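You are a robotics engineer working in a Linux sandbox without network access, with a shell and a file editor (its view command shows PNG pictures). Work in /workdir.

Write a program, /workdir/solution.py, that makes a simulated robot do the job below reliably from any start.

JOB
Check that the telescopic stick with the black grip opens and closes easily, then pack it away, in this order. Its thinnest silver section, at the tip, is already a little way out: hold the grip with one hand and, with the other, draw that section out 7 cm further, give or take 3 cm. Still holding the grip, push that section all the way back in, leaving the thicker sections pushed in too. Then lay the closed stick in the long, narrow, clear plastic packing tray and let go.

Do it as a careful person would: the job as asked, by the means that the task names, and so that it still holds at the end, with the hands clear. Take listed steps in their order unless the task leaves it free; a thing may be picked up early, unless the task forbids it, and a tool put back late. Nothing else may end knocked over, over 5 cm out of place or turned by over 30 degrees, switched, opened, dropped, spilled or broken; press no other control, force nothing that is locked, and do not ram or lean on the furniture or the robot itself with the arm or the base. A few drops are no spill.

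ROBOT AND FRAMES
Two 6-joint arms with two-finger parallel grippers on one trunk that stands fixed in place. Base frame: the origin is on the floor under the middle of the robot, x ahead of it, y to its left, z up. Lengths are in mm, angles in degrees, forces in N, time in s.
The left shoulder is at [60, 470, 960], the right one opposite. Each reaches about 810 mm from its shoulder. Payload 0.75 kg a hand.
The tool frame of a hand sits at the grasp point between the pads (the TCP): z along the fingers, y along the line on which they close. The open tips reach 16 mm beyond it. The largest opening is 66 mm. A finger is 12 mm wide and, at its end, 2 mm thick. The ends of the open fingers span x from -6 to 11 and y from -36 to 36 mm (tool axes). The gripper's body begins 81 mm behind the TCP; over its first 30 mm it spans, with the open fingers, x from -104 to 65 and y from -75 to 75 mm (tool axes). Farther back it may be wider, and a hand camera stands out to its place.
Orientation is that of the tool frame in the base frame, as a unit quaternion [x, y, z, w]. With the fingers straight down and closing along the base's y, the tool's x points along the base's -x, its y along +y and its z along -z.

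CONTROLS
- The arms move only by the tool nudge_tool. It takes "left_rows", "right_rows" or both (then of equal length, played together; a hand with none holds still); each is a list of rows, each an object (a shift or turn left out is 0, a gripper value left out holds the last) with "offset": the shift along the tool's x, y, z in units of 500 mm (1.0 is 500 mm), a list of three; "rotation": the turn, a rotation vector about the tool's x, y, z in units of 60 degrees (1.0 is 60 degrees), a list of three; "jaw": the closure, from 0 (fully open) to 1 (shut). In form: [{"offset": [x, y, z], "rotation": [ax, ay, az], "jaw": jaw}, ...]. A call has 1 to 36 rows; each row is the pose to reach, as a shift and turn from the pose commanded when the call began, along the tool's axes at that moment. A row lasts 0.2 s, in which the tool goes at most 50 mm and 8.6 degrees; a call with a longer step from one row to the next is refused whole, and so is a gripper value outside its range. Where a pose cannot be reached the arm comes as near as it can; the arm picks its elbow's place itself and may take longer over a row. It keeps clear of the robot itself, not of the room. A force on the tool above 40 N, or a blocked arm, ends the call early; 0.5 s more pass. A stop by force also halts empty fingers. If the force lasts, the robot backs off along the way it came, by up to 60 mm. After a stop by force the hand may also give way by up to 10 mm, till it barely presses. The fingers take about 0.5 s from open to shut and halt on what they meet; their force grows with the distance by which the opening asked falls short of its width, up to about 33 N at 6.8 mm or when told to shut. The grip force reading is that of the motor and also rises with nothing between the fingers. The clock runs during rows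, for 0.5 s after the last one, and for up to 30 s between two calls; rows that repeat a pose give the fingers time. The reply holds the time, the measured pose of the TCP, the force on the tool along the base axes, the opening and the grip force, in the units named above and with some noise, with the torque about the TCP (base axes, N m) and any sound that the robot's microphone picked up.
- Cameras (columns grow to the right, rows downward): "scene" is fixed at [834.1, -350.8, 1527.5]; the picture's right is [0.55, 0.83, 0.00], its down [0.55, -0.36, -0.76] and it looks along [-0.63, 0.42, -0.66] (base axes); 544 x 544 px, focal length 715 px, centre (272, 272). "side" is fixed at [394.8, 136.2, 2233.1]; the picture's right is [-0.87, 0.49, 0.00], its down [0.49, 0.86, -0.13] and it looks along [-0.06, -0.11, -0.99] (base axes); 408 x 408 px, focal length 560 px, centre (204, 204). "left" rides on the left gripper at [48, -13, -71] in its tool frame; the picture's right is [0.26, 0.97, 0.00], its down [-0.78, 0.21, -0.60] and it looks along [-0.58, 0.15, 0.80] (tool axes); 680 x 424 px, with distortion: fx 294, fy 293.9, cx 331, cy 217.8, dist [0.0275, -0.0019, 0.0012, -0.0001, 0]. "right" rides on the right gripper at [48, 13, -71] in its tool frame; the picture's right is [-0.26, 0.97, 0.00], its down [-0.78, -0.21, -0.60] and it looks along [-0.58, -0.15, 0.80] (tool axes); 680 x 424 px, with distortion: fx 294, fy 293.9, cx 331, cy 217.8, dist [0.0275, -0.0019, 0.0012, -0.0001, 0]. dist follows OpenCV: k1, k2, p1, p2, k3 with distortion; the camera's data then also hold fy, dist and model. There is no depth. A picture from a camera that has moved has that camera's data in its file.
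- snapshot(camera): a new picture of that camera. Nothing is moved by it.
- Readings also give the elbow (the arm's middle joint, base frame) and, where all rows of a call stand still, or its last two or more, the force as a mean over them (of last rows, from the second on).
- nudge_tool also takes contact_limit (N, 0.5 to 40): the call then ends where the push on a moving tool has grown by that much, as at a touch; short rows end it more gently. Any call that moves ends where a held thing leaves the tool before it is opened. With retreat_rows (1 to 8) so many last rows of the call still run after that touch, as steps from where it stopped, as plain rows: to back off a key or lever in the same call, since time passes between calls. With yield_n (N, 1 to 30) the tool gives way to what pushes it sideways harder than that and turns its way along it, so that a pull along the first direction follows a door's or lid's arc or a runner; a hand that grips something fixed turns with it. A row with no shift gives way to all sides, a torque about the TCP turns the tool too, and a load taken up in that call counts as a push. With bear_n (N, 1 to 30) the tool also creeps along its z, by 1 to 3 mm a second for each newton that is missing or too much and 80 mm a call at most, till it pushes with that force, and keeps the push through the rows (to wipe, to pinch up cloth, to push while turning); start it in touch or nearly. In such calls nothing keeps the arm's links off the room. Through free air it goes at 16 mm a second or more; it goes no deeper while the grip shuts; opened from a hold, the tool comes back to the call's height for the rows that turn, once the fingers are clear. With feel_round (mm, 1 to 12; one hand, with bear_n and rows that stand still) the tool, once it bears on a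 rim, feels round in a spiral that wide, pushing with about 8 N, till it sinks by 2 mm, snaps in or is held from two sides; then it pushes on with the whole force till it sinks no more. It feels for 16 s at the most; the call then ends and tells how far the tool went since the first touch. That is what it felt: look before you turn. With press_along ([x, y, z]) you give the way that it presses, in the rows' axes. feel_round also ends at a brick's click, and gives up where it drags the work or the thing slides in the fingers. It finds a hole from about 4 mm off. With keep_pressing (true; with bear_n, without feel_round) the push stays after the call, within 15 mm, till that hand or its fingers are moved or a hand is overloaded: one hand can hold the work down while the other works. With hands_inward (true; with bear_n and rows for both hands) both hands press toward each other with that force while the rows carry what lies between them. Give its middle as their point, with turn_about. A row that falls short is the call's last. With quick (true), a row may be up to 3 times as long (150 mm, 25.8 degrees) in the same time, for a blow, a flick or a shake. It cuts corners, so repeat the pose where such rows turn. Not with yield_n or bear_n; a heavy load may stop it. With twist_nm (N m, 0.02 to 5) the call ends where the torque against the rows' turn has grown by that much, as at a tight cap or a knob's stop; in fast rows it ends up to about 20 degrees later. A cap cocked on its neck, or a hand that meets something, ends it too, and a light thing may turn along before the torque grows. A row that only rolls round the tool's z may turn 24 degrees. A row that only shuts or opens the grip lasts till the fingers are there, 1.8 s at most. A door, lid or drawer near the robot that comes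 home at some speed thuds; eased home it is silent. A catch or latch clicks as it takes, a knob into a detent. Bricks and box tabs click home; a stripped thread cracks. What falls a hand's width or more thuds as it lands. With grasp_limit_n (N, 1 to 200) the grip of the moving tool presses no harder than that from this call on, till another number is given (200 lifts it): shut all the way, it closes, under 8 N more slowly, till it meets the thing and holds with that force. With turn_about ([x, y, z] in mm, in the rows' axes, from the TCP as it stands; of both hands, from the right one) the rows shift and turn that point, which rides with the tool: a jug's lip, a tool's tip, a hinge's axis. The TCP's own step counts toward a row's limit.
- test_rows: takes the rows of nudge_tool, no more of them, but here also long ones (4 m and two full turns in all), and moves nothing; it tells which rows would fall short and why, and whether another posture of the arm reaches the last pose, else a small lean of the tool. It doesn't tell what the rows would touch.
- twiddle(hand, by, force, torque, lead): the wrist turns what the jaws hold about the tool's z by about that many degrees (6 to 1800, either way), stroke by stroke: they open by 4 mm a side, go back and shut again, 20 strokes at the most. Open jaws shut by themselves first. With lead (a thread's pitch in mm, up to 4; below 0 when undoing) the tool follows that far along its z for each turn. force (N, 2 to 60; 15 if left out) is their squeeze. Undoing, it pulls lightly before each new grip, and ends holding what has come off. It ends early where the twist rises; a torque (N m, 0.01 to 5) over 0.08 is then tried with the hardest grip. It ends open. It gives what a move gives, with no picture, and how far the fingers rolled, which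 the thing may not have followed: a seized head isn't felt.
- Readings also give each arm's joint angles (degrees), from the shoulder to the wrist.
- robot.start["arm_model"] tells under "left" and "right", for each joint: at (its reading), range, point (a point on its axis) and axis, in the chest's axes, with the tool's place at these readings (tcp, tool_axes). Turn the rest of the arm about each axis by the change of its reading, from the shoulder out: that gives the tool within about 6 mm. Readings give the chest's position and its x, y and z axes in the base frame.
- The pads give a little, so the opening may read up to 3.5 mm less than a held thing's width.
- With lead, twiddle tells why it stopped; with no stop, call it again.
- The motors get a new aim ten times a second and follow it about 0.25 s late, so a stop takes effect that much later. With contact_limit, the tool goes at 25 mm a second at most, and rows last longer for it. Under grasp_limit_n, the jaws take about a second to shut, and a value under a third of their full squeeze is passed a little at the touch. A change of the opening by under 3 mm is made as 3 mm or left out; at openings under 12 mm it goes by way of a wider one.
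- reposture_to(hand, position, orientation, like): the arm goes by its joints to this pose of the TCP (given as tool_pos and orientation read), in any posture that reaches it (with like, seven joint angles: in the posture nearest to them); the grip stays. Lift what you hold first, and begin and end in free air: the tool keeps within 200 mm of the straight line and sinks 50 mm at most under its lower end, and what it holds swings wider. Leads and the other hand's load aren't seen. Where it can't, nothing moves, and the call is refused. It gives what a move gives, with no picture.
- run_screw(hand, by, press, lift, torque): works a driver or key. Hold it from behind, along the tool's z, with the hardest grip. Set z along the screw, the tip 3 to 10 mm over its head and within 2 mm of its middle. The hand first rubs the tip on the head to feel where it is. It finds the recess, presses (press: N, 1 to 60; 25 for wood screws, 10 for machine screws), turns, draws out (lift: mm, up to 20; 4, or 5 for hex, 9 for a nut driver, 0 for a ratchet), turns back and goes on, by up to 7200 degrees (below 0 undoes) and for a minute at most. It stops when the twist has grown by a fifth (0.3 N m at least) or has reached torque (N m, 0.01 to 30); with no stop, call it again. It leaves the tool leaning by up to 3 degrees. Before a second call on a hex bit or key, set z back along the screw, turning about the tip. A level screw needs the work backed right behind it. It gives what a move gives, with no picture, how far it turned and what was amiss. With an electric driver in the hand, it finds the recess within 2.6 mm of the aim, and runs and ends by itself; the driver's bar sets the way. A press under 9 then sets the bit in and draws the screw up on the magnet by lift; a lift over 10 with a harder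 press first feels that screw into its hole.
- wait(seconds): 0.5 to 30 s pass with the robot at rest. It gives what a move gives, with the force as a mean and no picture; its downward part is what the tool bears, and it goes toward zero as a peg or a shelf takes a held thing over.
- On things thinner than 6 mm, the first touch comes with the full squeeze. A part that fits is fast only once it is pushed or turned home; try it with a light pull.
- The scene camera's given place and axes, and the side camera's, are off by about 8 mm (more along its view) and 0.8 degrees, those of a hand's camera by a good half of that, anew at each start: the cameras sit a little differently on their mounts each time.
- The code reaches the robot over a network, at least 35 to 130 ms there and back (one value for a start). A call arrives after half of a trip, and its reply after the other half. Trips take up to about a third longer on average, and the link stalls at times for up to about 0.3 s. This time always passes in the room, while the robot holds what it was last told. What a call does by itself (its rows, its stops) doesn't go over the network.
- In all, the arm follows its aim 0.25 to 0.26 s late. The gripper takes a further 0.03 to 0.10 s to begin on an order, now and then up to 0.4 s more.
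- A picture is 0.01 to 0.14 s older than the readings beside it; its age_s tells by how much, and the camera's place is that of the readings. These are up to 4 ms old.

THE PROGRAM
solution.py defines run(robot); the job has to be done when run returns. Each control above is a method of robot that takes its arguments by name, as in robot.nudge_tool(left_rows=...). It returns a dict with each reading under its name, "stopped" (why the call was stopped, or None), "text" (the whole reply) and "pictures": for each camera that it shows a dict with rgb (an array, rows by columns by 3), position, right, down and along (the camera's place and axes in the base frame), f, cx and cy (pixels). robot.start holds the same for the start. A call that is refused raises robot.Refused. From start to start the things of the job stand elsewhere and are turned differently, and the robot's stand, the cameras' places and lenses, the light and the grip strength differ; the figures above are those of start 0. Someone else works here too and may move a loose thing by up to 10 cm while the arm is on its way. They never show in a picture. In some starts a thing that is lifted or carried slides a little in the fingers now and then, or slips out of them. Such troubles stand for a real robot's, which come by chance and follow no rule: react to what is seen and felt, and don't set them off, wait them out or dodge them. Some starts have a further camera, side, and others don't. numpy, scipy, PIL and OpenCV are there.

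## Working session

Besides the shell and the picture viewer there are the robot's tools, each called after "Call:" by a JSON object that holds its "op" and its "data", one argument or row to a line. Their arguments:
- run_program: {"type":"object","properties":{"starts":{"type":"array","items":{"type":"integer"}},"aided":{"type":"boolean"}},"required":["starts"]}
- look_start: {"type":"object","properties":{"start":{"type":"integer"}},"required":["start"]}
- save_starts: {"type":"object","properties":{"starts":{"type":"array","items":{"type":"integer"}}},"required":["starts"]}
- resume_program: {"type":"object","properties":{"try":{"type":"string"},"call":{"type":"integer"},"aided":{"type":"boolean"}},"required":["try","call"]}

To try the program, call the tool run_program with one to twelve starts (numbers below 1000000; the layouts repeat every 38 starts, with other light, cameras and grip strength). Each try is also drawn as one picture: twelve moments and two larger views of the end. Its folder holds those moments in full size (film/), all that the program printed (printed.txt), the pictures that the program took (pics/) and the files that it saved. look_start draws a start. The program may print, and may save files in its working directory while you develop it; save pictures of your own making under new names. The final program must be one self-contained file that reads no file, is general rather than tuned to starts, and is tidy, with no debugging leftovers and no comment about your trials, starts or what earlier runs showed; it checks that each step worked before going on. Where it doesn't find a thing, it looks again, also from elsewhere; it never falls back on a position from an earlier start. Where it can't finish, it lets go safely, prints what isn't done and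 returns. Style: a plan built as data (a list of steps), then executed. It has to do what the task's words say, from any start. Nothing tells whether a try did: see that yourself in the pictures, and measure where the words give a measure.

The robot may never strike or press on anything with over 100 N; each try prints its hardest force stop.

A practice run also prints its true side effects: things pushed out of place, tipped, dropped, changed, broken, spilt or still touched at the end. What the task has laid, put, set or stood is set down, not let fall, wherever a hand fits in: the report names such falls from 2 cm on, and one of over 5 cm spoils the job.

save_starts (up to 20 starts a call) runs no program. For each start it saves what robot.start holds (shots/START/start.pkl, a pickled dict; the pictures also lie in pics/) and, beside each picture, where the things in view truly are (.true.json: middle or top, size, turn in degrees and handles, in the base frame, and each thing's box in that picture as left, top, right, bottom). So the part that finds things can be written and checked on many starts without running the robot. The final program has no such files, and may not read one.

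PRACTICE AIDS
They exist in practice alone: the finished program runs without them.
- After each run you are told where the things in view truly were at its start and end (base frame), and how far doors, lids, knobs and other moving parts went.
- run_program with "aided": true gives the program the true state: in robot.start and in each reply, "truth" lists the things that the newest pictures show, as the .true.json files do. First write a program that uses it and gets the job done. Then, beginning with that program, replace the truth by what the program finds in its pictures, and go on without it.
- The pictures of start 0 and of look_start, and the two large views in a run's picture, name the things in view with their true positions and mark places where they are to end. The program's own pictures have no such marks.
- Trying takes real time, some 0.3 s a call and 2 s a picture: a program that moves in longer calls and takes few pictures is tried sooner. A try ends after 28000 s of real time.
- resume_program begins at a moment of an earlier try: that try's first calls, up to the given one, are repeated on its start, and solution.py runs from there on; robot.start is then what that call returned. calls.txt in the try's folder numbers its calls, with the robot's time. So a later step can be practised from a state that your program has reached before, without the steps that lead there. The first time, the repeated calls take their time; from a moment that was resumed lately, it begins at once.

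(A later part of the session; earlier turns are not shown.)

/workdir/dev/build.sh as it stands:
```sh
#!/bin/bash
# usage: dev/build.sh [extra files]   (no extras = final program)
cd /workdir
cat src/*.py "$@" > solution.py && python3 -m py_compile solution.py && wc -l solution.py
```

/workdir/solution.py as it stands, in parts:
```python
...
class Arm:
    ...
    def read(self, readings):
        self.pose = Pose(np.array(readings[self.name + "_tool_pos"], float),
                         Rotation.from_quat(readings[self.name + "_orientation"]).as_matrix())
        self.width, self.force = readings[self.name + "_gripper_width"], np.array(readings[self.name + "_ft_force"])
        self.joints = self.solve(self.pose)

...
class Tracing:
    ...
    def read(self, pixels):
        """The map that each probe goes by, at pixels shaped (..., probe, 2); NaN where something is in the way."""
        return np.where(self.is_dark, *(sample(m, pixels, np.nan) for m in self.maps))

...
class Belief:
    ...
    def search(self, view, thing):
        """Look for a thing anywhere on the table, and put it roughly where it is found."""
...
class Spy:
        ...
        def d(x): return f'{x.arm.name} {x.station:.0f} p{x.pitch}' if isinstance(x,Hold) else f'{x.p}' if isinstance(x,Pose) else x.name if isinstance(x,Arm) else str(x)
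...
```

```bash
cd /workdir && cat > /tmp/st.py <<'E'
import pickle,sys,numpy as np
np.set_printoptions(precision=1,suppress=True,linewidth=200)
for r,i,h in (('456028',22,'right'),('19',142,'right'),('26',165,'left')):
    L=pickle.load(open(f'runs/021_start{r}/log.pkl','rb'))
    print('---',r)
    for k in range(i-3,i+3):
        n,a,rep=L[k]
        if n!='nudge_tool': continue
        print(k,list(a),len(list(a.values())[0]),rep[h+'_tool_pos'],rep[h+'_joint angles'],rep[h+'_ft_force'],(rep['stopped'] or '')[:200])
    print(L[i][2]['text'][:600])
    print([ (np.array(x['offset'])*500).round(1).tolist() for x in list(L[i][1].values())[0]][:8])
E
python3 /tmp/st.py
```

```text
--- 456028
19 ['left_rows'] 5 [397.7, -279.4, 1063.1] [19.5, -0.5, 0.0, 92.6, 19.7, 80.8, -72.7] [-4.5, -1.6, 0.6] 
20 ['right_rows'] 21 [346.8, 132.9, 981.1] [62.1, 51.9, 0.0, 27.7, 8.6, 70.6, -18.0] [1.5, 2.1, 0.5] 
21 ['right_rows'] 2 [346.7, 132.3, 977.9] [62.1, 51.9, 0.0, 28.2, 8.6, 70.4, -18.0] [10.9, 22.9, 7.0] 
22 ['right_rows'] 9 [345.7, 129.4, 990.9] [62.1, 50.2, 0.0, 29.3, 8.5, 70.4, -18.0] [-3.2, -6.6, 3.0] stopped in row 3 (right hand): the force on the tool passed its limit at 40 N (the readings are from after the stop); the commanded pose is now the measured one
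23 ['right_rows'] 5 [346.3, 131.7, 981.8] [61.8, 49.6, 0.0, 32.4, 10.0, 67.4, -18.6] [14.2, 23.9, 7.2] 
time_s: 66.3
left_tool_pos: [106.5, -83.7, 1018.1]
left_orientation: [0.706, 0.705, -0.04, 0.059]
left_ft_force: [-1.4, 23.2, -10.3]
left_wrist_torque: [-0.42, 0.01, 0.0]
left_gripper_width: 65.9
left_grasp_force: 0.0
left_joint angles: [85.5, 38.4, 0.0, 40.5, -0.9, 93.0, -4.7]
left_elbow: [77.9, 238.0, 1157.9]
right_tool_pos: [345.7, 129.4, 990.9]
right_orientation: [-0.615, 0.741, 0.166, 0.213]
right_ft_force: [-3.2, -6.6, 3.0]
right_wrist_torque: [-0.38, 0.27, 0.07]
right_gripper_width: 44.2
right_grasp_force: 0.2
right_joint angles: [62.1, 50.2, 0.0, 29.3, 8.5, 70.4, -18.0]
right_elbow: [1
[[-9.6, 1.7, -27.1], [-9.6, 1.7, -27.1], [0.8, 0.1, -1.4], [0.8, 0.1, -1.4], [-10.3, 2.5, -29.9], [-10.3, 2.5, -29.9], [0.2, 0.9, -4.4], [0.2, 0.9, -4.4]]
--- 19
142 ['right_rows'] 13 [583.9, -158.0, 1020.0] [23.4, 43.4, 0.0, 35.6, 23.1, 82.4, -44.2] [-28.1, -12.7, -8.7] stopped in row 3 (right hand): the force on the tool passed its limit at 40 N (the readings are from after the stop); the commanded pose is now the measured one
143 ['right_rows'] 36 [541.2, -190.6, 1044.2] [22.4, 30.4, 0.0, 53.0, 22.1, 81.6, -52.6] [20.3, 9.0, 8.6] 
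144 ['right_rows'] 9 [398.4, -276.3, 1064.0] [20.1, -0.3, 0.0, 92.1, 19.3, 80.6, -72.2] [11.5, 3.4, 7.5] 
time_s: 169.7
left_tool_pos: [590.8, 118.5, 992.1]
left_orientation: [0.684, 0.668, -0.127, 0.264]
left_ft_force: [2.1, -1.1, 1.9]
left_wrist_torque: [0.02, 0.23, -0.11]
left_gripper_width: 28.8
left_grasp_force: 0.0
left_joint angles: [26.4, 44.8, 0.0, 40.1, 24.7, 71.3, -68.0]
left_elbow: [286.9, 357.0, 1131.0]
right_tool_pos: [583.9, -158.0, 1020.0]
right_orientation: [-0.543, 0.8, 0.169, 0.192]
right_ft_force: [-28.1, -12.7, -8.7]
right_wrist_torque: [-0.16, -0.02, 0.01]
right_gripper_width: 43.8
right_grasp_force: 0.1
right_joint angles: [23.4, 43.4, 0.0, 35.6, 23.1, 82.4, -44.2]
right_elb
[[3.1, 7.0, -29.5], [11.9, 15.4, -44.0], [22.1, 24.9, -58.0], [33.6, 35.5, -71.2], [46.3, 47.0, -83.8], [60.3, 59.5, -95.5], [75.5, 72.8, -106.2], [91.8, 86.9, -115.9]]
--- 26
165 ['left_rows'] 5 [633.3, 69.8, 983.6] [28.0, 52.6, 0.0, 32.8, 30.2, 56.8, -85.0] [-30.6, 15.5, -7.3] stopped in row 3 (left hand): the force on the tool passed its limit at 40 N (the readings are from after the stop); the commanded pose is now the measured one
166 ['left_rows'] 7 [633.5, 67.6, 971.1] [28.0, 52.6, 0.0, 35.4, 31.9, 54.4, -87.1] [-4.2, 2.5, -0.8] 
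time_s: 202.1
left_tool_pos: [633.3, 69.8, 983.6]
left_orientation: [0.726, 0.558, -0.073, 0.395]
left_ft_force: [-30.6, 15.5, -7.3]
left_wrist_torque: [-0.18, -0.21, 0.15]
left_gripper_width: 19.9
left_grasp_force: 27.3
left_joint angles: [28.0, 52.6, 0.0, 32.8, 30.2, 56.8, -85.0]
left_elbow: [302.0, 341.1, 1094.8]
right_tool_pos: [605.3, -177.9, 1011.6]
right_orientation: [-0.447, 0.858, 0.146, 0.205]
right_ft_force: [14.7, 5.4, 6.0]
right_wrist_torque: [-0.03, 0.33, 0.07]
right_gripper_width: 43.9
right_grasp_force: 0.1
right_joint angles: [22.3, 42.0, 0.0, 39.7, 19.0, 76.2, -33.7]
right_el
[[-11.5, 7.9, -14.8], [-11.5, 7.9, -14.8], [6.3, -5.0, 6.9], [6.3, -5.0, 6.9], [3.9, -4.3, 6.2]]
```

```bash
cd /workdir && dev/build.sh && cat > dev/lint.py <<'E'
import ast,collections,re
src=open('/workdir/solution.py').read(); t=ast.parse(src)
loads=collections.Counter(); 
for n in ast.walk(t):
    if isinstance(n,ast.Name) and isinstance(n.ctx,ast.Load): loads[n.id]+=1
    if isinstance(n,ast.Attribute) and isinstance(n.ctx,ast.Load): loads[n.attr]+=1
defs=[]
for n in ast.walk(t):
    if isinstance(n,(ast.FunctionDef,ast.ClassDef)): defs.append((n.name,n.lineno))
    if isinstance(n,ast.Name) and isinstance(n.ctx,ast.Store): defs.append((n.id,n.lineno))
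    if isinstance(n,ast.Attribute) and isinstance(n.ctx,ast.Store): defs.append((n.attr,n.lineno))
    if isinstance(n,(ast.Import,ast.ImportFrom)): defs+=[(a.asname or a.name,n.lineno) for a in n.names]
print('never loaded',[(d,l) for d,l in defs if not loads[d] and not d.startswith('_')])
for f in ast.walk(t):
    if isinstance(f,ast.FunctionDef):
        used={n.id for n in ast.walk(f) if isinstance(n,ast.Name) and isinstance(n.ctx,ast.Load)}
        st={n.id for n in ast.walk(f) if isinstance(n,ast.Name) and isinstance(n.ctx,ast.Store)}|{a.arg for a in f.args.args}
        u=[x for x in st-used if x not in('_','self')]
        if u: print('unused in',f.name,f.lineno,u)
print('max line',max(map(len,src.split('\n'))),'over 130:',sum(len(l)>130 for l in src.split('\n')))
print([l.strip() for l in src.split('\n') if re.search(r'open\(|pickle|truth|trial|debug|start \d',l)])
for i,l in enumerate(src.split('\n')):
    if '#' in l: print(i+1,l[l.index('#'):])
E
python3 dev/lint.py
```

```text
1338 solution.py
never loaded [('run', 1324)]
unused in tray_outline 358 ['out', 'eye']
max line 139 over 130: 9
[]
37 # ---------------------------------------------------------------- arms
43 # degrees per N m
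261 # ---------------------------------------------------------------- pictures and shapes
268 # The stick, in mm from the middle of its thickest section toward the tip: (from, to, radius there, radius here).
275 # The tray, in mm from the middle of its foot.
279 # A finger's outline in tool axes, y counted from its pad: front edge, the two corners of its end, back edge.
391 # ---------------------------------------------------------------- fitting shapes to pictures
521 # these hardly show in the shade or through a wall
562 # ---------------------------------------------------------------- what is known of the scene
776 # ---------------------------------------------------------------- choosing holds and places
782 # a microphone hangs over the left shoulder: that arm works stretched, with its elbow low
843 # ---- at the tray
890 # ---- between the table's edge and the tray
950 # ---------------------------------------------------------------- the job
955 # A left hand that starts beyond the microphone folds back and turns round behind it.
976 # ---- looking
1003 # ---- moving
1048 # ---- handling the stick
1186 # ---- what is still to do
1203 # ---- the steps
```

Call:
{"op": "run_program", "data": {
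  "starts": [85,103,1001,1002,1003,1004,1005,1006,1007,1008,1009,1010]
}}

```text
start 85: the program ran to its end; ended at 185 s after 169 calls; force stops 2, the hardest at 40 N; side effects: none; picture: runs/022_start85/film.png
truly, at the start (base frame, mm): telescopic stick middle [406.0, 138.0, 940.0], turned -79.0 degrees; stick tip section middle [392.0, 63.0, 940.0], slid to 35.0 (shut 0.0, open 218.0); clear packing tray middle [531.0, -54.0, 937.0], turned -88.0 degrees; stick fourth section middle [402.0, 118.0, 940.0], slid to 0.0 (shut 0.0, open 218.0); stick third section middle [403.0, 122.0, 940.0], slid to 0.0 (shut 0.0, open 218.0); stick second section middle [404.0, 126.0, 940.0], slid to 0.0 (shut 0.0, open 218.0); stick first section middle [404.0, 130.0, 940.0], slid to 0.0 (shut 0.0, open 218.0); wrist cord middle [496.0, 280.0, 932.0]; zip case lid middle [462.0, 355.0, 945.0], turned to 167.3 degrees (shut 0.0, open 178.0); lid pocket cord middle [466.0, 357.0, 950.0]; camera light button middle [630.0, 89.0, 956.0], slid to -0.0 (shut 0.0, open 2.0); microphone middle [236.0, 412.0, 1254.0], turned to 0.0 degrees (shut 0.0, open 25.0); white charging lead middle [445.0, 375.0, 940.0]; camera power button middle [632.0, 72.0, 956.0], slid to -0.0 (shut 0.0, open 2.0); inspection camera middle [630.0, 89.0, 943.0], turned 98.0 degrees; quick start card middle [496.0, 360.0, 943.0], turned 95.0 degrees
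truly, at the end (base frame, mm): telescopic stick middle [569.0, -101.0, 945.0], turned 2.0 degrees; stick tip section middle [571.0, -143.0, 945.0], slid to 0.0 (shut 0.0, open 218.0); clear packing tray middle [567.0, -117.0, 937.0], turned -88.0 degrees; stick fourth section middle [570.0, -122.0, 945.0], slid to 0.0 (shut 0.0, open 218.0); stick third section middle [570.0, -118.0, 945.0], slid to 0.0 (shut 0.0, open 218.0); stick second section middle [569.0, -114.0, 945.0], slid to 0.0 (shut 0.0, open 218.0); stick first section middle [569.0, -110.0, 945.0], slid to 0.0 (shut 0.0, open 218.0); mirror tip middle [645.0, -175.0, 952.0], turned 68.0 degrees; magnet tip middle [660.0, -130.0, 956.0], turned 63.0 degrees; hook tip middle [645.0, -85.0, 960.0], turned 59.0 degrees; practice drain pipe middle [698.0, -490.0, 990.0], turned 90.0 degrees; wrist cord middle [523.0, 82.0, 936.0]; camera power button middle [632.0, 72.0, 956.0], slid to -0.0 (shut 0.0, open 2.0); practice wall middle [460.0, -710.0, 1080.0], turned 90.0 degrees; steel parts dish middle [770.0, -85.0, 944.0], turned 90.0 degrees; camera light button middle [630.0, 89.0, 956.0], slid to -0.0 (shut 0.0, open 2.0)
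truly, parts that move: stick tip section slides from 0 (shut) to 218 (open) mm: 35 at the start, -0 to 104.4 on the way, 0 at the end; stick fourth section slides from 0 (shut) to 218 (open) mm: 0 at the start, 0 to 0.6 on the way, 0 at the end; stick third section slides from 0 (shut) to 218 (open) mm: 0 at the start, 0 to 0.5 on the way, 0 at the end; stick second section slides from 0 (shut) to 218 (open) mm: 0 at the start, 0 to 0.5 on the way, 0 at the end; stick first section slides from 0 (shut) to 218 (open) mm: 0 at the start, 0 to 0.4 on the way, 0 at the end; zip case lid turns from 0 (shut) to 178 (open) degrees: 167.3 at the start, 167.3 to 167.3 on the way, 167.3 at the end; camera light button slides from 0 (shut) to 2 (open) mm: -0 at the start, -0 to -0 on the way, -0 at the end; microphone turns from 0 (shut) to 25 (open) degrees: 0 at the start, 0 to 0 on the way, 0 at the end
The stick has been opened and closed, and lies in the tray.

start 103: the simulator could not run this start; take another

start 1001: the program ran to its end; ended at 149 s after 142 calls; force stops 0; side effects: none; picture: runs/022_start1001/film.png
truly, at the start (base frame, mm): telescopic stick middle [456.0, 188.0, 940.0], turned -79.0 degrees; stick tip section middle [442.0, 113.0, 940.0], slid to 35.0 (shut 0.0, open 218.0); clear packing tray middle [591.0, 129.0, 937.0], turned -82.0 degrees; stick fourth section middle [452.0, 168.0, 940.0], slid to 0.0 (shut 0.0, open 218.0); stick third section middle [453.0, 172.0, 940.0], slid to 0.0 (shut 0.0, open 218.0); stick second section middle [454.0, 176.0, 940.0], slid to 0.0 (shut 0.0, open 218.0); microphone middle [286.0, 462.0, 1254.0], turned to 0.0 degrees (shut 0.0, open 25.0); foam windscreen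 middle [248.0, 432.0, 1300.0], turned 72.0 degrees; wrist cord middle [546.0, 330.0, 932.0]; zip case lid middle [512.0, 405.0, 945.0], turned to 167.3 degrees (shut 0.0, open 178.0); lid pocket cord middle [516.0, 407.0, 950.0]; white charging lead middle [495.0, 425.0, 940.0]; lid pocket cord middle [532.0, 408.0, 950.0]; lid pocket cord middle [545.0, 410.0, 950.0]; quick start card middle [546.0, 410.0, 943.0], turned 95.0 degrees; small white plug middle [554.0, 421.0, 944.0], turned 95.0 degrees
truly, at the end (base frame, mm): telescopic stick middle [589.0, 145.0, 945.0], turned 9.0 degrees; stick tip section middle [595.0, 104.0, 945.0], slid to 0.0 (shut 0.0, open 218.0); clear packing tray middle [587.0, 129.0, 937.0], turned -81.0 degrees; mirror tip middle [695.0, -125.0, 952.0], turned 68.0 degrees; magnet tip middle [710.0, -80.0, 956.0], turned 63.0 degrees; practice drain pipe middle [748.0, -440.0, 990.0], turned 90.0 degrees; hook tip middle [695.0, -35.0, 960.0], turned 59.0 degrees
truly, parts that move: stick tip section slides from 0 (shut) to 218 (open) mm: 35 at the start, -0 to 105.3 on the way, 0 at the end; stick fourth section slides from 0 (shut) to 218 (open) mm: 0 at the start, 0 to 0.6 on the way, 0 at the end; stick third section slides from 0 (shut) to 218 (open) mm: 0 at the start, 0 to 0.5 on the way, 0 at the end; stick second section slides from 0 (shut) to 218 (open) mm: 0 at the start, 0 to 0.5 on the way, 0 at the end; microphone turns from 0 (shut) to 25 (open) degrees: 0 at the start, 0 to 0 on the way, 0 at the end; zip case lid turns from 0 (shut) to 178 (open) degrees: 167.3 at the start, 167.3 to 167.3 on the way, 167.3 at the end; camera power button slides from 0 (shut) to 2 (open) mm: -0 at the start, -0 to -0 on the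 way, -0 at the end; camera light button slides from 0 (shut) to 2 (open) mm: -0 at the start, -0 to -0 on the way, -0 at the end
The stick has been opened and closed, and lies in the tray.

start 1002: the program ran to its end; ended at 149 s after 147 calls; force stops 0; side effects: none; picture: runs/022_start1002/film.png
truly, at the start (base frame, mm): telescopic stick middle [456.0, 189.0, 940.0], turned -79.0 degrees; stick tip section middle [442.0, 113.0, 940.0], slid to 35.0 (shut 0.0, open 218.0); clear packing tray middle [602.0, 126.0, 937.0], turned -96.0 degrees; wrist cord middle [546.0, 331.0, 932.0]; zip case lid middle [512.0, 406.0, 945.0], turned to 167.3 degrees (shut 0.0, open 178.0); lid pocket cord middle [516.0, 407.0, 950.0]; white charging lead middle [495.0, 425.0, 940.0]; lid pocket cord middle [532.0, 409.0, 950.0]; lid pocket cord middle [545.0, 410.0, 950.0]; quick start card middle [546.0, 410.0, 943.0], turned 95.0 degrees; lid pocket cord middle [558.0, 411.0, 950.0]; small white plug middle [553.0, 421.0, 944.0], turned 95.0 degrees; big white plug middle [549.0, 436.0, 941.0], turned 95.0 degrees; camera light button middle [680.0, 139.0, 956.0], slid to -0.0 (shut 0.0, open 2.0); camera power button middle [682.0, 122.0, 956.0], slid to -0.0 (shut 0.0, open 2.0); inspection camera middle [680.0, 139.0, 943.0], turned 98.0 degrees
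truly, at the end (base frame, mm): telescopic stick middle [598.0, 143.0, 945.0], turned -5.0 degrees; stick tip section middle [594.0, 101.0, 945.0], slid to 0.0 (shut 0.0, open 218.0); clear packing tray middle [596.0, 127.0, 937.0], turned -94.0 degrees; mirror tip middle [695.0, -125.0, 952.0], turned 68.0 degrees; magnet tip middle [710.0, -80.0, 956.0], turned 63.0 degrees; practice drain pipe middle [748.0, -440.0, 990.0], turned 90.0 degrees; practice wall middle [510.0, -660.0, 1080.0], turned 90.0 degrees; hook tip middle [695.0, -35.0, 960.0], turned 59.0 degrees
truly, parts that move: stick tip section slides from 0 (shut) to 218 (open) mm: 35 at the start, -0 to 101.9 on the way, 0 at the end; zip case lid turns from 0 (shut) to 178 (open) degrees: 167.3 at the start, 167.3 to 167.3 on the way, 167.3 at the end; camera light button slides from 0 (shut) to 2 (open) mm: -0 at the start, -0 to -0 on the way, -0 at the end; camera power button slides from 0 (shut) to 2 (open) mm: -0 at the start, -0 to -0 on the way, -0 at the end; stick fourth section slides from 0 (shut) to 218 (open) mm: 0 at the start, 0 to 0.6 on the way, 0 at the end; stick third section slides from 0 (shut) to 218 (open) mm: 0 at the start, 0 to 0.5 on the way, 0 at the end; stick second section slides from 0 (shut) to 218 (open) mm: 0 at the start, 0 to 0.5 on the way, 0 at the end; stick first section slides from 0 (shut) to 218 (open) mm: 0 at the start, 0 to 0.4 on the way, 0 at the end
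The stick has been opened and closed, and lies in the tray.

start 1003: the program ran to its end; ended at 187 s after 173 calls; force stops 0; side effects: none; picture: runs/022_start1003/film.png
truly, at the start (base frame, mm): telescopic stick middle [406.0, 138.0, 940.0], turned -79.0 degrees; stick tip section middle [392.0, 63.0, 940.0], slid to 35.0 (shut 0.0, open 218.0); clear packing tray middle [526.0, -17.0, 937.0], turned -103.0 degrees; foam windscreen middle [198.0, 382.0, 1300.0], turned 72.0 degrees; microphone middle [236.0, 412.0, 1254.0], turned to 0.0 degrees (shut 0.0, open 25.0); wrist cord middle [496.0, 280.0, 932.0]; zip case lid middle [462.0, 355.0, 945.0], turned to 167.3 degrees (shut 0.0, open 178.0); white charging lead middle [445.0, 375.0, 940.0]; camera light button middle [630.0, 89.0, 956.0], slid to -0.0 (shut 0.0, open 2.0); quick start card middle [496.0, 360.0, 943.0], turned 95.0 degrees; camera power button middle [632.0, 72.0, 956.0], slid to -0.0 (shut 0.0, open 2.0); inspection camera middle [630.0, 89.0, 943.0], turned 98.0 degrees; small white plug middle [504.0, 371.0, 944.0], turned 95.0 degrees; big white plug middle [499.0, 385.0, 941.0], turned 95.0 degrees; hook tip middle [645.0, -85.0, 960.0], turned 59.0 degrees; mirror tip middle [645.0, -175.0, 952.0], turned 68.0 degrees
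truly, at the end (base frame, mm): telescopic stick middle [529.0, 0.0, 945.0], turned 167.0 degrees; stick tip section middle [519.0, -41.0, 945.0], slid to 0.0 (shut 0.0, open 218.0); clear packing tray middle [526.0, -17.0, 937.0], turned -104.0 degrees; mirror tip middle [645.0, -175.0, 952.0], turned 68.0 degrees; stick first section middle [527.0, -9.0, 945.0], slid to 0.0 (shut 0.0, open 218.0); magnet tip middle [660.0, -130.0, 956.0], turned 63.0 degrees; hook tip middle [645.0, -85.0, 960.0], turned 59.0 degrees; practice drain pipe middle [698.0, -490.0, 990.0], turned 90.0 degrees; steel parts dish middle [770.0, -85.0, 944.0], turned 90.0 degrees; practice wall middle [460.0, -710.0, 1080.0], turned 90.0 degrees; inspection camera middle [630.0, 89.0, 943.0], turned 98.0 degrees
truly, parts that move: stick tip section slides from 0 (shut) to 218 (open) mm: 35 at the start, -0 to 104.9 on the way, 0 at the end; microphone turns from 0 (shut) to 25 (open) degrees: 0 at the start, 0 to 0 on the way, 0 at the end; zip case lid turns from 0 (shut) to 178 (open) degrees: 167.3 at the start, 167.3 to 167.4 on the way, 167.4 at the end; camera light button slides from 0 (shut) to 2 (open) mm: -0 at the start, -0 to -0 on the way, -0 at the end; camera power button slides from 0 (shut) to 2 (open) mm: -0 at the start, -0 to -0 on the way, -0 at the end; viewer power button slides from 0 (shut) to 2 (open) mm: -0 at the start, -0 to -0 on the way, -0 at the end; stick first section slides from 0 (shut) to 218 (open) mm: 0 at the start, 0 to 0.4 on the way, 0 at the end; stick second section slides from 0 (shut) to 218 (open) mm: 0 at the start, 0 to 0.5 on the way, 0 at the end
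Setback while trying to take the black grip in the left hand: things lie otherwise than was planned for.
The stick has been opened and closed, and lies in the tray.

start 1004: the program ran to its end; ended at 136 s after 139 calls; force stops 0; side effects: none; picture: runs/022_start1004/film.png
truly, at the start (base frame, mm): telescopic stick middle [456.0, 188.0, 940.0], turned -79.0 degrees; stick tip section middle [442.0, 113.0, 940.0], slid to 35.0 (shut 0.0, open 218.0); clear packing tray middle [579.0, 66.0, 937.0], turned 100.0 degrees; stick third section middle [453.0, 172.0, 940.0], slid to 0.0 (shut 0.0, open 218.0); stick second section middle [454.0, 176.0, 940.0], slid to 0.0 (shut 0.0, open 218.0); stick first section middle [454.0, 180.0, 940.0], slid to 0.0 (shut 0.0, open 218.0); foam windscreen middle [248.0, 432.0, 1300.0], turned 72.0 degrees; microphone mute switch middle [319.0, 454.0, 1250.0], slid to 0.0 (shut 0.0, open 10.0); microphone middle [286.0, 462.0, 1254.0], turned to 0.0 degrees (shut 0.0, open 25.0); wrist cord middle [546.0, 330.0, 932.0]; zip case lid middle [512.0, 405.0, 945.0], turned to 167.3 degrees (shut 0.0, open 178.0); lid pocket cord middle [516.0, 407.0, 950.0]; white charging lead middle [495.0, 425.0, 940.0]; lid pocket cord middle [532.0, 408.0, 950.0]; lid pocket cord middle [545.0, 410.0, 950.0]; quick start card middle [546.0, 410.0, 943.0], turned 95.0 degrees
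truly, at the end (base frame, mm): telescopic stick middle [578.0, 82.0, 945.0], turned 10.0 degrees; stick tip section middle [585.0, 41.0, 945.0], slid to 0.0 (shut 0.0, open 218.0); clear packing tray middle [577.0, 66.0, 937.0], turned 100.0 degrees; mirror tip middle [695.0, -125.0, 952.0], turned 68.0 degrees; magnet tip middle [710.0, -80.0, 956.0], turned 63.0 degrees; practice drain pipe middle [748.0, -440.0, 990.0], turned 90.0 degrees; practice wall middle [510.0, -660.0, 1080.0], turned 90.0 degrees; hook tip middle [695.0, -35.0, 960.0], turned 59.0 degrees; practice wall hatch middle [570.0, -658.0, 1014.0], turned to 0.0 degrees (shut 0.0, open 130.0); meter pin cover middle [707.0, -576.0, 942.0], turned 100.0 degrees
truly, parts that move: stick tip section slides from 0 (shut) to 218 (open) mm: 35 at the start, -0 to 105.4 on the way, 0 at the end; stick third section slides from 0 (shut) to 218 (open) mm: 0 at the start, 0 to 0.5 on the way, 0 at the end; stick second section slides from 0 (shut) to 218 (open) mm: 0 at the start, 0 to 0.4 on the way, 0 at the end; stick first section slides from 0 (shut) to 218 (open) mm: 0 at the start, 0 to 0.4 on the way, 0 at the end; microphone mute switch slides from 0 (shut) to 10 (open) mm: 0 at the start, 0 to 0 on the way, 0 at the end; microphone turns from 0 (shut) to 25 (open) degrees: 0 at the start, 0 to 0 on the way, 0 at the end; zip case lid turns from 0 (shut) to 178 (open) degrees: 167.3 at the start, 167.3 to 167.3 on the way, 167.3 at the end; practice wall hatch turns from 0 (shut) to 130 (open) degrees: 0 at the start, 0 to 0 on the way, 0 at the end
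The stick has been opened and closed, and lies in the tray.

start 1005: the program ran to its end; ended at 180 s after 165 calls; force stops 0; side effects: none; picture: runs/022_start1005/film.png
truly, at the start (base frame, mm): telescopic stick middle [506.0, 238.0, 940.0], turned -79.0 degrees; stick tip section middle [492.0, 163.0, 940.0], slid to 35.0 (shut 0.0, open 218.0); clear packing tray middle [609.0, 78.0, 937.0], turned -94.0 degrees; foam windscreen middle [298.0, 482.0, 1300.0], turned 72.0 degrees; microphone middle [336.0, 512.0, 1254.0], turned to 0.0 degrees (shut 0.0, open 25.0); wrist cord middle [596.0, 380.0, 932.0]; zip case lid middle [562.0, 455.0, 945.0], turned to 167.3 degrees (shut 0.0, open 178.0); lid pocket cord middle [566.0, 457.0, 950.0]; white charging lead middle [545.0, 475.0, 940.0]; lid pocket cord middle [582.0, 458.0, 950.0]; microphone bracket middle [351.0, 591.0, 1335.0], turned to 0.0 degrees (shut 0.0, open -25.0); lid pocket cord middle [595.0, 460.0, 950.0]; quick start card middle [596.0, 460.0, 943.0], turned 95.0 degrees
truly, at the end (base frame, mm): telescopic stick middle [609.0, 94.0, 945.0], turned -4.0 degrees; stick tip section middle [606.0, 52.0, 945.0], slid to 0.0 (shut 0.0, open 218.0); clear packing tray middle [609.0, 78.0, 937.0], turned -94.0 degrees; practice drain pipe middle [798.0, -390.0, 990.0], turned 90.0 degrees; mirror tip middle [745.0, -75.0, 952.0], turned 68.0 degrees
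truly, parts that move: stick tip section slides from 0 (shut) to 218 (open) mm: 35 at the start, -0 to 101.7 on the way, 0 at the end; microphone turns from 0 (shut) to 25 (open) degrees: 0 at the start, 0 to 0 on the way, 0 at the end; zip case lid turns from 0 (shut) to 178 (open) degrees: 167.3 at the start, 167.3 to 167.4 on the way, 167.4 at the end; microphone bracket turns from 0 (shut) to -25 (open) degrees: 0 at the start, 0 to 0 on the way, 0 at the end; camera power button slides from 0 (shut) to 2 (open) mm: -0 at the start, -0 to -0 on the way, -0 at the end; camera light button slides from 0 (shut) to 2 (open) mm: -0 at the start, -0 to -0 on the way, -0 at the end; stick fourth section slides from 0 (shut) to 218 (open) mm: 0 at the start, 0 to 0.5 on the way, 0 at the end; stick third section slides from 0 (shut) to 218 (open) mm: 0 at the start, 0 to 0.5 on the way, 0 at the end
Setback while trying to take the black grip in the left hand: things lie otherwise than was planned for.
The stick has been opened and closed, and lies in the tray.

start 1006: the program ran to its end; ended at 143 s after 139 calls; force stops 0; side effects: none; picture: runs/022_start1006/film.png
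truly, at the start (base frame, mm): telescopic stick middle [456.0, 188.0, 940.0], turned -79.0 degrees; stick tip section middle [442.0, 113.0, 940.0], slid to 35.0 (shut 0.0, open 218.0); clear packing tray middle [598.0, 79.0, 937.0], turned 93.0 degrees; stick fourth section middle [452.0, 168.0, 940.0], slid to 0.0 (shut 0.0, open 218.0); stick third section middle [453.0, 172.0, 940.0], slid to 0.0 (shut 0.0, open 218.0); stick second section middle [454.0, 176.0, 940.0], slid to 0.0 (shut 0.0, open 218.0); stick first section middle [454.0, 180.0, 940.0], slid to 0.0 (shut 0.0, open 218.0); foam windscreen middle [248.0, 432.0, 1300.0], turned 72.0 degrees; microphone middle [286.0, 462.0, 1254.0], turned to 0.0 degrees (shut 0.0, open 25.0); wrist cord middle [546.0, 330.0, 932.0]; zip case lid middle [512.0, 405.0, 945.0], turned to 167.3 degrees (shut 0.0, open 178.0); white charging lead middle [495.0, 425.0, 940.0]; camera light button middle [680.0, 139.0, 956.0], slid to -0.0 (shut 0.0, open 2.0)
truly, at the end (base frame, mm): telescopic stick middle [597.0, 93.0, 945.0], turned -177.0 degrees; stick tip section middle [600.0, 51.0, 945.0], slid to 0.0 (shut 0.0, open 218.0); clear packing tray middle [598.0, 79.0, 937.0], turned 93.0 degrees; mirror tip middle [695.0, -125.0, 952.0], turned 68.0 degrees; magnet tip middle [710.0, -80.0, 956.0], turned 63.0 degrees; practice drain pipe middle [748.0, -440.0, 990.0], turned 90.0 degrees; practice wall middle [510.0, -660.0, 1080.0], turned 90.0 degrees; hook tip middle [695.0, -35.0, 960.0], turned 59.0 degrees; stick third section middle [598.0, 76.0, 945.0], slid to 0.0 (shut 0.0, open 218.0); stick second section middle [598.0, 80.0, 945.0], slid to 0.0 (shut 0.0, open 218.0); stick first section middle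 [598.0, 84.0, 945.0], slid to 0.0 (shut 0.0, open 218.0)
truly, parts that move: stick tip section slides from 0 (shut) to 218 (open) mm: 35 at the start, -0 to 104.8 on the way, 0 at the end; stick fourth section slides from 0 (shut) to 218 (open) mm: 0 at the start, 0 to 0.6 on the way, 0 at the end; stick third section slides from 0 (shut) to 218 (open) mm: 0 at the start, 0 to 0.5 on the way, 0 at the end; stick second section slides from 0 (shut) to 218 (open) mm: 0 at the start, 0 to 0.5 on the way, 0 at the end; stick first section slides from 0 (shut) to 218 (open) mm: 0 at the start, 0 to 0.4 on the way, 0 at the end; microphone turns from 0 (shut) to 25 (open) degrees: 0 at the start, 0 to 0 on the way, 0 at the end; zip case lid turns from 0 (shut) to 178 (open) degrees: 167.3 at the start, 167.3 to 167.3 on the way, 167.3 at the end; camera light button slides from 0 (shut) to 2 (open) mm: -0 at the start, -0 to -0 on the way, -0 at the end
The stick has been opened and closed, and lies in the tray.

start 1007: the program ran to its end; ended at 169 s after 151 calls; force stops 0; side effects: none; picture: runs/022_start1007/film.png
truly, at the start (base frame, mm): telescopic stick middle [456.0, 138.0, 940.0], turned -79.0 degrees; stick tip section middle [442.0, 63.0, 940.0], slid to 35.0 (shut 0.0, open 218.0); clear packing tray middle [598.0, 50.0, 937.0], turned 92.0 degrees; microphone lead middle [355.0, 565.0, 1211.0]; microphone bracket middle [301.0, 491.0, 1335.0], turned to 0.0 degrees (shut 0.0, open -25.0); boom lock knob middle [326.0, 541.0, 1367.0], turned to 0.0 degrees (shut 0.0, open 120.0); microphone middle [286.0, 412.0, 1254.0], turned to 0.0 degrees (shut 0.0, open 25.0); warranty card middle [397.0, 505.0, 930.0], turned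 107.0 degrees; specification leaflet middle [436.0, 549.0, 931.0], its own corners [[501.0, 492.0, 930.0], [502.0, 507.0, 931.0], [363.0, 520.0, 931.0], [362.0, 505.0, 931.0]], 57% lying open; camera box middle [549.0, 690.0, 976.0], turned -1.0 degrees; foam windscreen middle [248.0, 382.0, 1300.0], turned 72.0 degrees; zip case middle [504.0, 442.0, 940.0], turned 95.0 degrees; case zip middle [554.0, 496.0, 948.0], slid to 0.0 (shut 104.0, open 0.0); user guide leaflet middle [577.0, 561.0, 931.0], its own corners [[644.0, 507.0, 930.0], [645.0, 522.0, 930.0], [505.0, 529.0, 930.0], [504.0, 514.0, 930.0]], 57% lying open; camera box dust flap middle [643.0, 688.0, 1022.0], turned to 88.8 degrees (shut 0.0, open 140.0); white charging lead middle [495.0, 375.0, 940.0]
truly, at the end (base frame, mm): telescopic stick middle [594.0, 67.0, 944.0], turned -178.0 degrees; stick tip section middle [596.0, 25.0, 944.0], slid to 0.0 (shut 0.0, open 218.0); clear packing tray middle [598.0, 50.0, 937.0], turned 93.0 degrees; mirror tip middle [695.0, -175.0, 952.0], turned 68.0 degrees; magnet tip middle [710.0, -130.0, 956.0], turned 63.0 degrees; hook tip middle [695.0, -85.0, 960.0], turned 59.0 degrees; stick first section middle [594.0, 58.0, 944.0], slid to 0.0 (shut 0.0, open 218.0); practice drain pipe middle [748.0, -490.0, 990.0], turned 90.0 degrees; practice wall middle [510.0, -710.0, 1080.0], turned 90.0 degrees
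truly, parts that move: stick tip section slides from 0 (shut) to 218 (open) mm: 35 at the start, -0 to 101.4 on the way, 0 at the end; microphone bracket turns from 0 (shut) to -25 (open) degrees: 0 at the start, 0 to 0 on the way, 0 at the end; boom lock knob turns from 0 (shut) to 120 (open) degrees: 0 at the start, 0 to 0 on the way, 0 at the end; microphone turns from 0 (shut) to 25 (open) degrees: 0 at the start, 0 to 0 on the way, 0 at the end; case zip slides from 104 (shut) to 0 (open) mm: 0 at the start, 0 to 0 on the way, 0 at the end; camera box dust flap turns from 0 (shut) to 140 (open) degrees: 88.8 at the start, 88.8 to 88.8 on the way, 88.8 at the end; zip case lid turns from 0 (shut) to 178 (open) degrees: 167.3 at the start, 167.3 to 167.3 on the way, 167.3 at the end; camera power button slides from 0 (shut) to 2 (open) mm: -0 at the start, -0 to -0 on the way, -0 at the end
The stick has been opened and closed, and lies in the tray.

start 1008: the program ran to its end; ended at 138 s after 138 calls; force stops 0; side effects: none; picture: runs/022_start1008/film.png
truly, at the start (base frame, mm): telescopic stick middle [456.0, 139.0, 940.0], turned -79.0 degrees; stick tip section middle [442.0, 63.0, 940.0], slid to 35.0 (shut 0.0, open 218.0); clear packing tray middle [602.0, 43.0, 937.0], turned 87.0 degrees; stick fourth section middle [452.0, 118.0, 940.0], slid to 0.0 (shut 0.0, open 218.0); stick third section middle [453.0, 122.0, 940.0], slid to 0.0 (shut 0.0, open 218.0); stick second section middle [454.0, 126.0, 940.0], slid to 0.0 (shut 0.0, open 218.0); stick first section middle [454.0, 130.0, 940.0], slid to 0.0 (shut 0.0, open 218.0); wrist cord middle [546.0, 281.0, 932.0]; zip case lid middle [512.0, 356.0, 945.0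], turned to 167.3 degrees (shut 0.0, open 178.0); lid pocket cord middle [516.0, 357.0, 950.0]; white charging lead middle [495.0, 375.0, 940.0]; lid pocket cord middle [532.0, 359.0, 950.0]; lid pocket cord middle [545.0, 360.0, 950.0]; quick start card middle [546.0, 360.0, 943.0], turned 95.0 degrees; lid pocket cord middle [558.0, 361.0, 950.0]; small white plug middle [553.0, 371.0, 944.0], turned 95.0 degrees
truly, at the end (base frame, mm): telescopic stick middle [607.0, 60.0, 945.0], turned -2.0 degrees; stick tip section middle [605.0, 18.0, 945.0], slid to 0.0 (shut 0.0, open 218.0); clear packing tray middle [602.0, 43.0, 937.0], turned 87.0 degrees; mirror tip middle [695.0, -175.0, 952.0], turned 68.0 degrees; magnet tip middle [710.0, -130.0, 956.0], turned 63.0 degrees; hook tip middle [695.0, -85.0, 960.0], turned 59.0 degrees; stick fourth section middle [606.0, 39.0, 945.0], slid to 0.0 (shut 0.0, open 218.0); stick third section middle [606.0, 43.0, 945.0], slid to 0.0 (shut 0.0, open 218.0); stick second section middle [606.0, 47.0, 945.0], slid to 0.0 (shut 0.0, open 218.0); stick first section middle [606.0, 51.0, 945.0], slid to 0.0 (shut 0.0, open 218.0); practice drain pipe middle [748.0, -490.0, 990.0], turned 90.0 degrees; practice wall middle [510.0, -710.0, 1080.0], turned 90.0 degrees
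truly, parts that move: stick tip section slides from 0 (shut) to 218 (open) mm: 35 at the start, -0 to 103.2 on the way, 0 at the end; stick fourth section slides from 0 (shut) to 218 (open) mm: 0 at the start, 0 to 0.6 on the way, 0 at the end; stick third section slides from 0 (shut) to 218 (open) mm: 0 at the start, 0 to 0.5 on the way, 0 at the end; stick second section slides from 0 (shut) to 218 (open) mm: 0 at the start, 0 to 0.5 on the way, 0 at the end; stick first section slides from 0 (shut) to 218 (open) mm: 0 at the start, 0 to 0.4 on the way, 0 at the end; zip case lid turns from 0 (shut) to 178 (open) degrees: 167.3 at the start, 167.3 to 167.3 on the way, 167.3 at the end; camera power button slides from 0 (shut) to 2 (open) mm: -0 at the start, -0 to -0 on the way, -0 at the end; camera light button slides from 0 (shut) to 2 (open) mm: -0 at the start, -0 to -0 on the way, -0 at the end
Setback while trying to take the black grip in the left hand: things lie otherwise than was planned for.
The stick has been opened and closed, and lies in the tray.

start 1009: the program ran to its end; ended at 130 s after 132 calls; force stops 0; side effects: none; picture: runs/022_start1009/film.png
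truly, at the start (base frame, mm): telescopic stick middle [456.0, 188.0, 940.0], turned -79.0 degrees; stick tip section middle [442.0, 113.0, 940.0], slid to 35.0 (shut 0.0, open 218.0); clear packing tray middle [556.0, 51.0, 937.0], turned -82.0 degrees; wrist cord middle [546.0, 330.0, 932.0]; zip case lid middle [512.0, 405.0, 945.0], turned to 167.3 degrees (shut 0.0, open 178.0); lid pocket cord middle [516.0, 407.0, 950.0]; white charging lead middle [495.0, 425.0, 940.0]; lid pocket cord middle [532.0, 408.0, 950.0]; lid pocket cord middle [545.0, 410.0, 950.0]; quick start card middle [546.0, 410.0, 943.0], turned 95.0 degrees; lid pocket cord middle [558.0, 411.0, 950.0]; small white plug middle [554.0, 421.0, 944.0], turned 95.0 degrees; big white plug middle [549.0, 435.0, 941.0], turned 95.0 degrees; zip case middle [504.0, 492.0, 940.0], turned 95.0 degrees; camera light button middle [680.0, 139.0, 956.0], slid to -0.0 (shut 0.0, open 2.0); warranty card middle [397.0, 555.0, 930.0], turned 107.0 degrees
truly, at the end (base frame, mm): telescopic stick middle [554.0, 67.0, 945.0], turned 8.0 degrees; stick tip section middle [560.0, 25.0, 945.0], slid to 0.0 (shut 0.0, open 218.0); clear packing tray middle [556.0, 51.0, 937.0], turned -82.0 degrees; mirror tip middle [695.0, -125.0, 952.0], turned 68.0 degrees; magnet tip middle [710.0, -80.0, 956.0], turned 63.0 degrees; practice drain pipe middle [748.0, -440.0, 990.0], turned 90.0 degrees; practice wall middle [510.0, -660.0, 1080.0], turned 90.0 degrees; hook tip middle [695.0, -35.0, 960.0], turned 59.0 degrees
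truly, parts that move: stick tip section slides from 0 (shut) to 218 (open) mm: 35 at the start, -0 to 104.6 on the way, 0 at the end; zip case lid turns from 0 (shut) to 178 (open) degrees: 167.3 at the start, 167.3 to 167.3 on the way, 167.3 at the end; camera light button slides from 0 (shut) to 2 (open) mm: -0 at the start, -0 to -0 on the way, -0 at the end; camera power button slides from 0 (shut) to 2 (open) mm: -0 at the start, -0 to -0 on the way, -0 at the end; stick fourth section slides from 0 (shut) to 218 (open) mm: 0 at the start, 0 to 0.6 on the way, 0 at the end; stick third section slides from 0 (shut) to 218 (open) mm: 0 at the start, 0 to 0.6 on the way, 0 at the end; stick second section slides from 0 (shut) to 218 (open) mm: 0 at the start, 0 to 0.5 on the way, 0 at the end; stick first section slides from 0 (shut) to 218 (open) mm: 0 at the start, 0 to 0.5 on the way, 0 at the end
The stick has been opened and closed, and lies in the tray.

start 1010: the program ran to its end; ended at 160 s after 166 calls; force stops 0; side effects: none; picture: runs/022_start1010/film.png
truly, at the start (base frame, mm): telescopic stick middle [506.0, 238.0, 940.0], turned -79.0 degrees; stick tip section middle [492.0, 163.0, 940.0], slid to 35.0 (shut 0.0, open 218.0); clear packing tray middle [653.0, 127.0, 937.0], turned -85.0 degrees; stick fourth section middle [502.0, 218.0, 940.0], slid to 0.0 (shut 0.0, open 218.0); stick third section middle [503.0, 222.0, 940.0], slid to 0.0 (shut 0.0, open 218.0); stick second section middle [504.0, 226.0, 940.0], slid to 0.0 (shut 0.0, open 218.0); stick first section middle [504.0, 230.0, 940.0], slid to 0.0 (shut 0.0, open 218.0); wrist cord middle [596.0, 380.0, 932.0]; zip case lid middle [562.0,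 455.0, 945.0], turned to 167.3 degrees (shut 0.0, open 178.0)
truly, at the end (base frame, mm): telescopic stick middle [651.0, 143.0, 945.0], turned -174.0 degrees; stick tip section middle [655.0, 101.0, 945.0], slid to 0.0 (shut 0.0, open 218.0); clear packing tray middle [653.0, 127.0, 937.0], turned -85.0 degrees; practice wall middle [560.0, -610.0, 1080.0], turned 90.0 degrees; mirror tip middle [745.0, -75.0, 952.0], turned 68.0 degrees; practice drain pipe middle [798.0, -390.0, 990.0], turned 90.0 degrees
truly, parts that move: stick tip section slides from 0 (shut) to 218 (open) mm: 35 at the start, -0 to 102.5 on the way, 0 at the end; stick fourth section slides from 0 (shut) to 218 (open) mm: 0 at the start, 0 to 0.6 on the way, 0 at the end; stick third section slides from 0 (shut) to 218 (open) mm: 0 at the start, 0 to 0.5 on the way, 0 at the end; stick second section slides from 0 (shut) to 218 (open) mm: 0 at the start, 0 to 0.4 on the way, 0 at the end; stick first section slides from 0 (shut) to 218 (open) mm: 0 at the start, 0 to 0.4 on the way, 0 at the end; zip case lid turns from 0 (shut) to 178 (open) degrees: 167.3 at the start, 167.3 to 167.4 on the way, 167.4 at the end; camera power button slides from 0 (shut) to 2 (open) mm: -0 at the start, -0 to -0 on the way, -0 at the end; camera light button slides from 0 (shut) to 2 (open) mm: -0 at the start, -0 to -0 on the way, -0 at the end
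The stick has been opened and closed, and lies in the tray.
```

View /workdir/runs/022_start85/film.png

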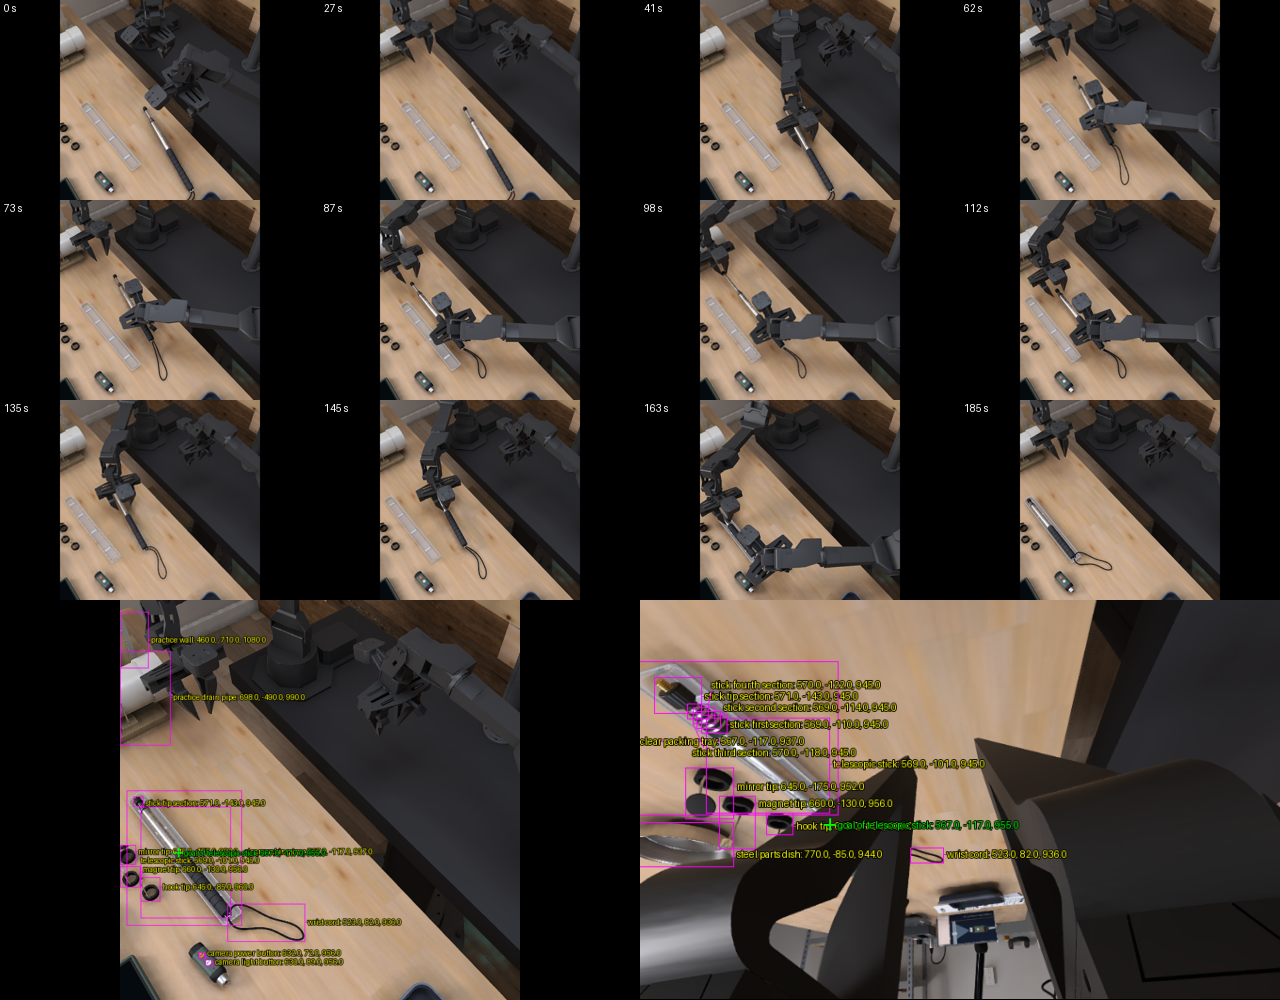

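```bash
cd /workdir && cp solution.py dev/v022_final.py; grep -n -i "stop" runs/022_start85/calls.txt | cut -c1-250; head -30 runs/022_start85/calls.txt | cut -c1-160; ls runs/022_start85/pics | wc -l
```

```text
1 4.8 s nudge_tool
2 9.2 s nudge_tool
3 10.8 s nudge_tool
4 12.4 s nudge_tool
5 14.0 s nudge_tool
6 15.6 s nudge_tool
7 15.7 s snapshot
8 15.8 s snapshot
9 26.9 s nudge_tool
10 28.6 s nudge_tool
11 33.1 s nudge_tool
12 34.1 s nudge_tool
13 35.7 s nudge_tool
14 35.8 s snapshot
15 35.9 s snapshot
16 36.0 s snapshot
17 38.8 s nudge_tool
18 38.9 s snapshot
19 39.0 s snapshot
20 39.1 s snapshot
21 41.0 s nudge_tool
22 41.1 s snapshot
23 41.2 s snapshot
24 41.3 s snapshot
25 43.2 s nudge_tool
26 44.4 s nudge_tool
27 44.5 s snapshot
28 44.6 s snapshot
29 44.7 s snapshot
30 46.6 s nudge_tool
196
```

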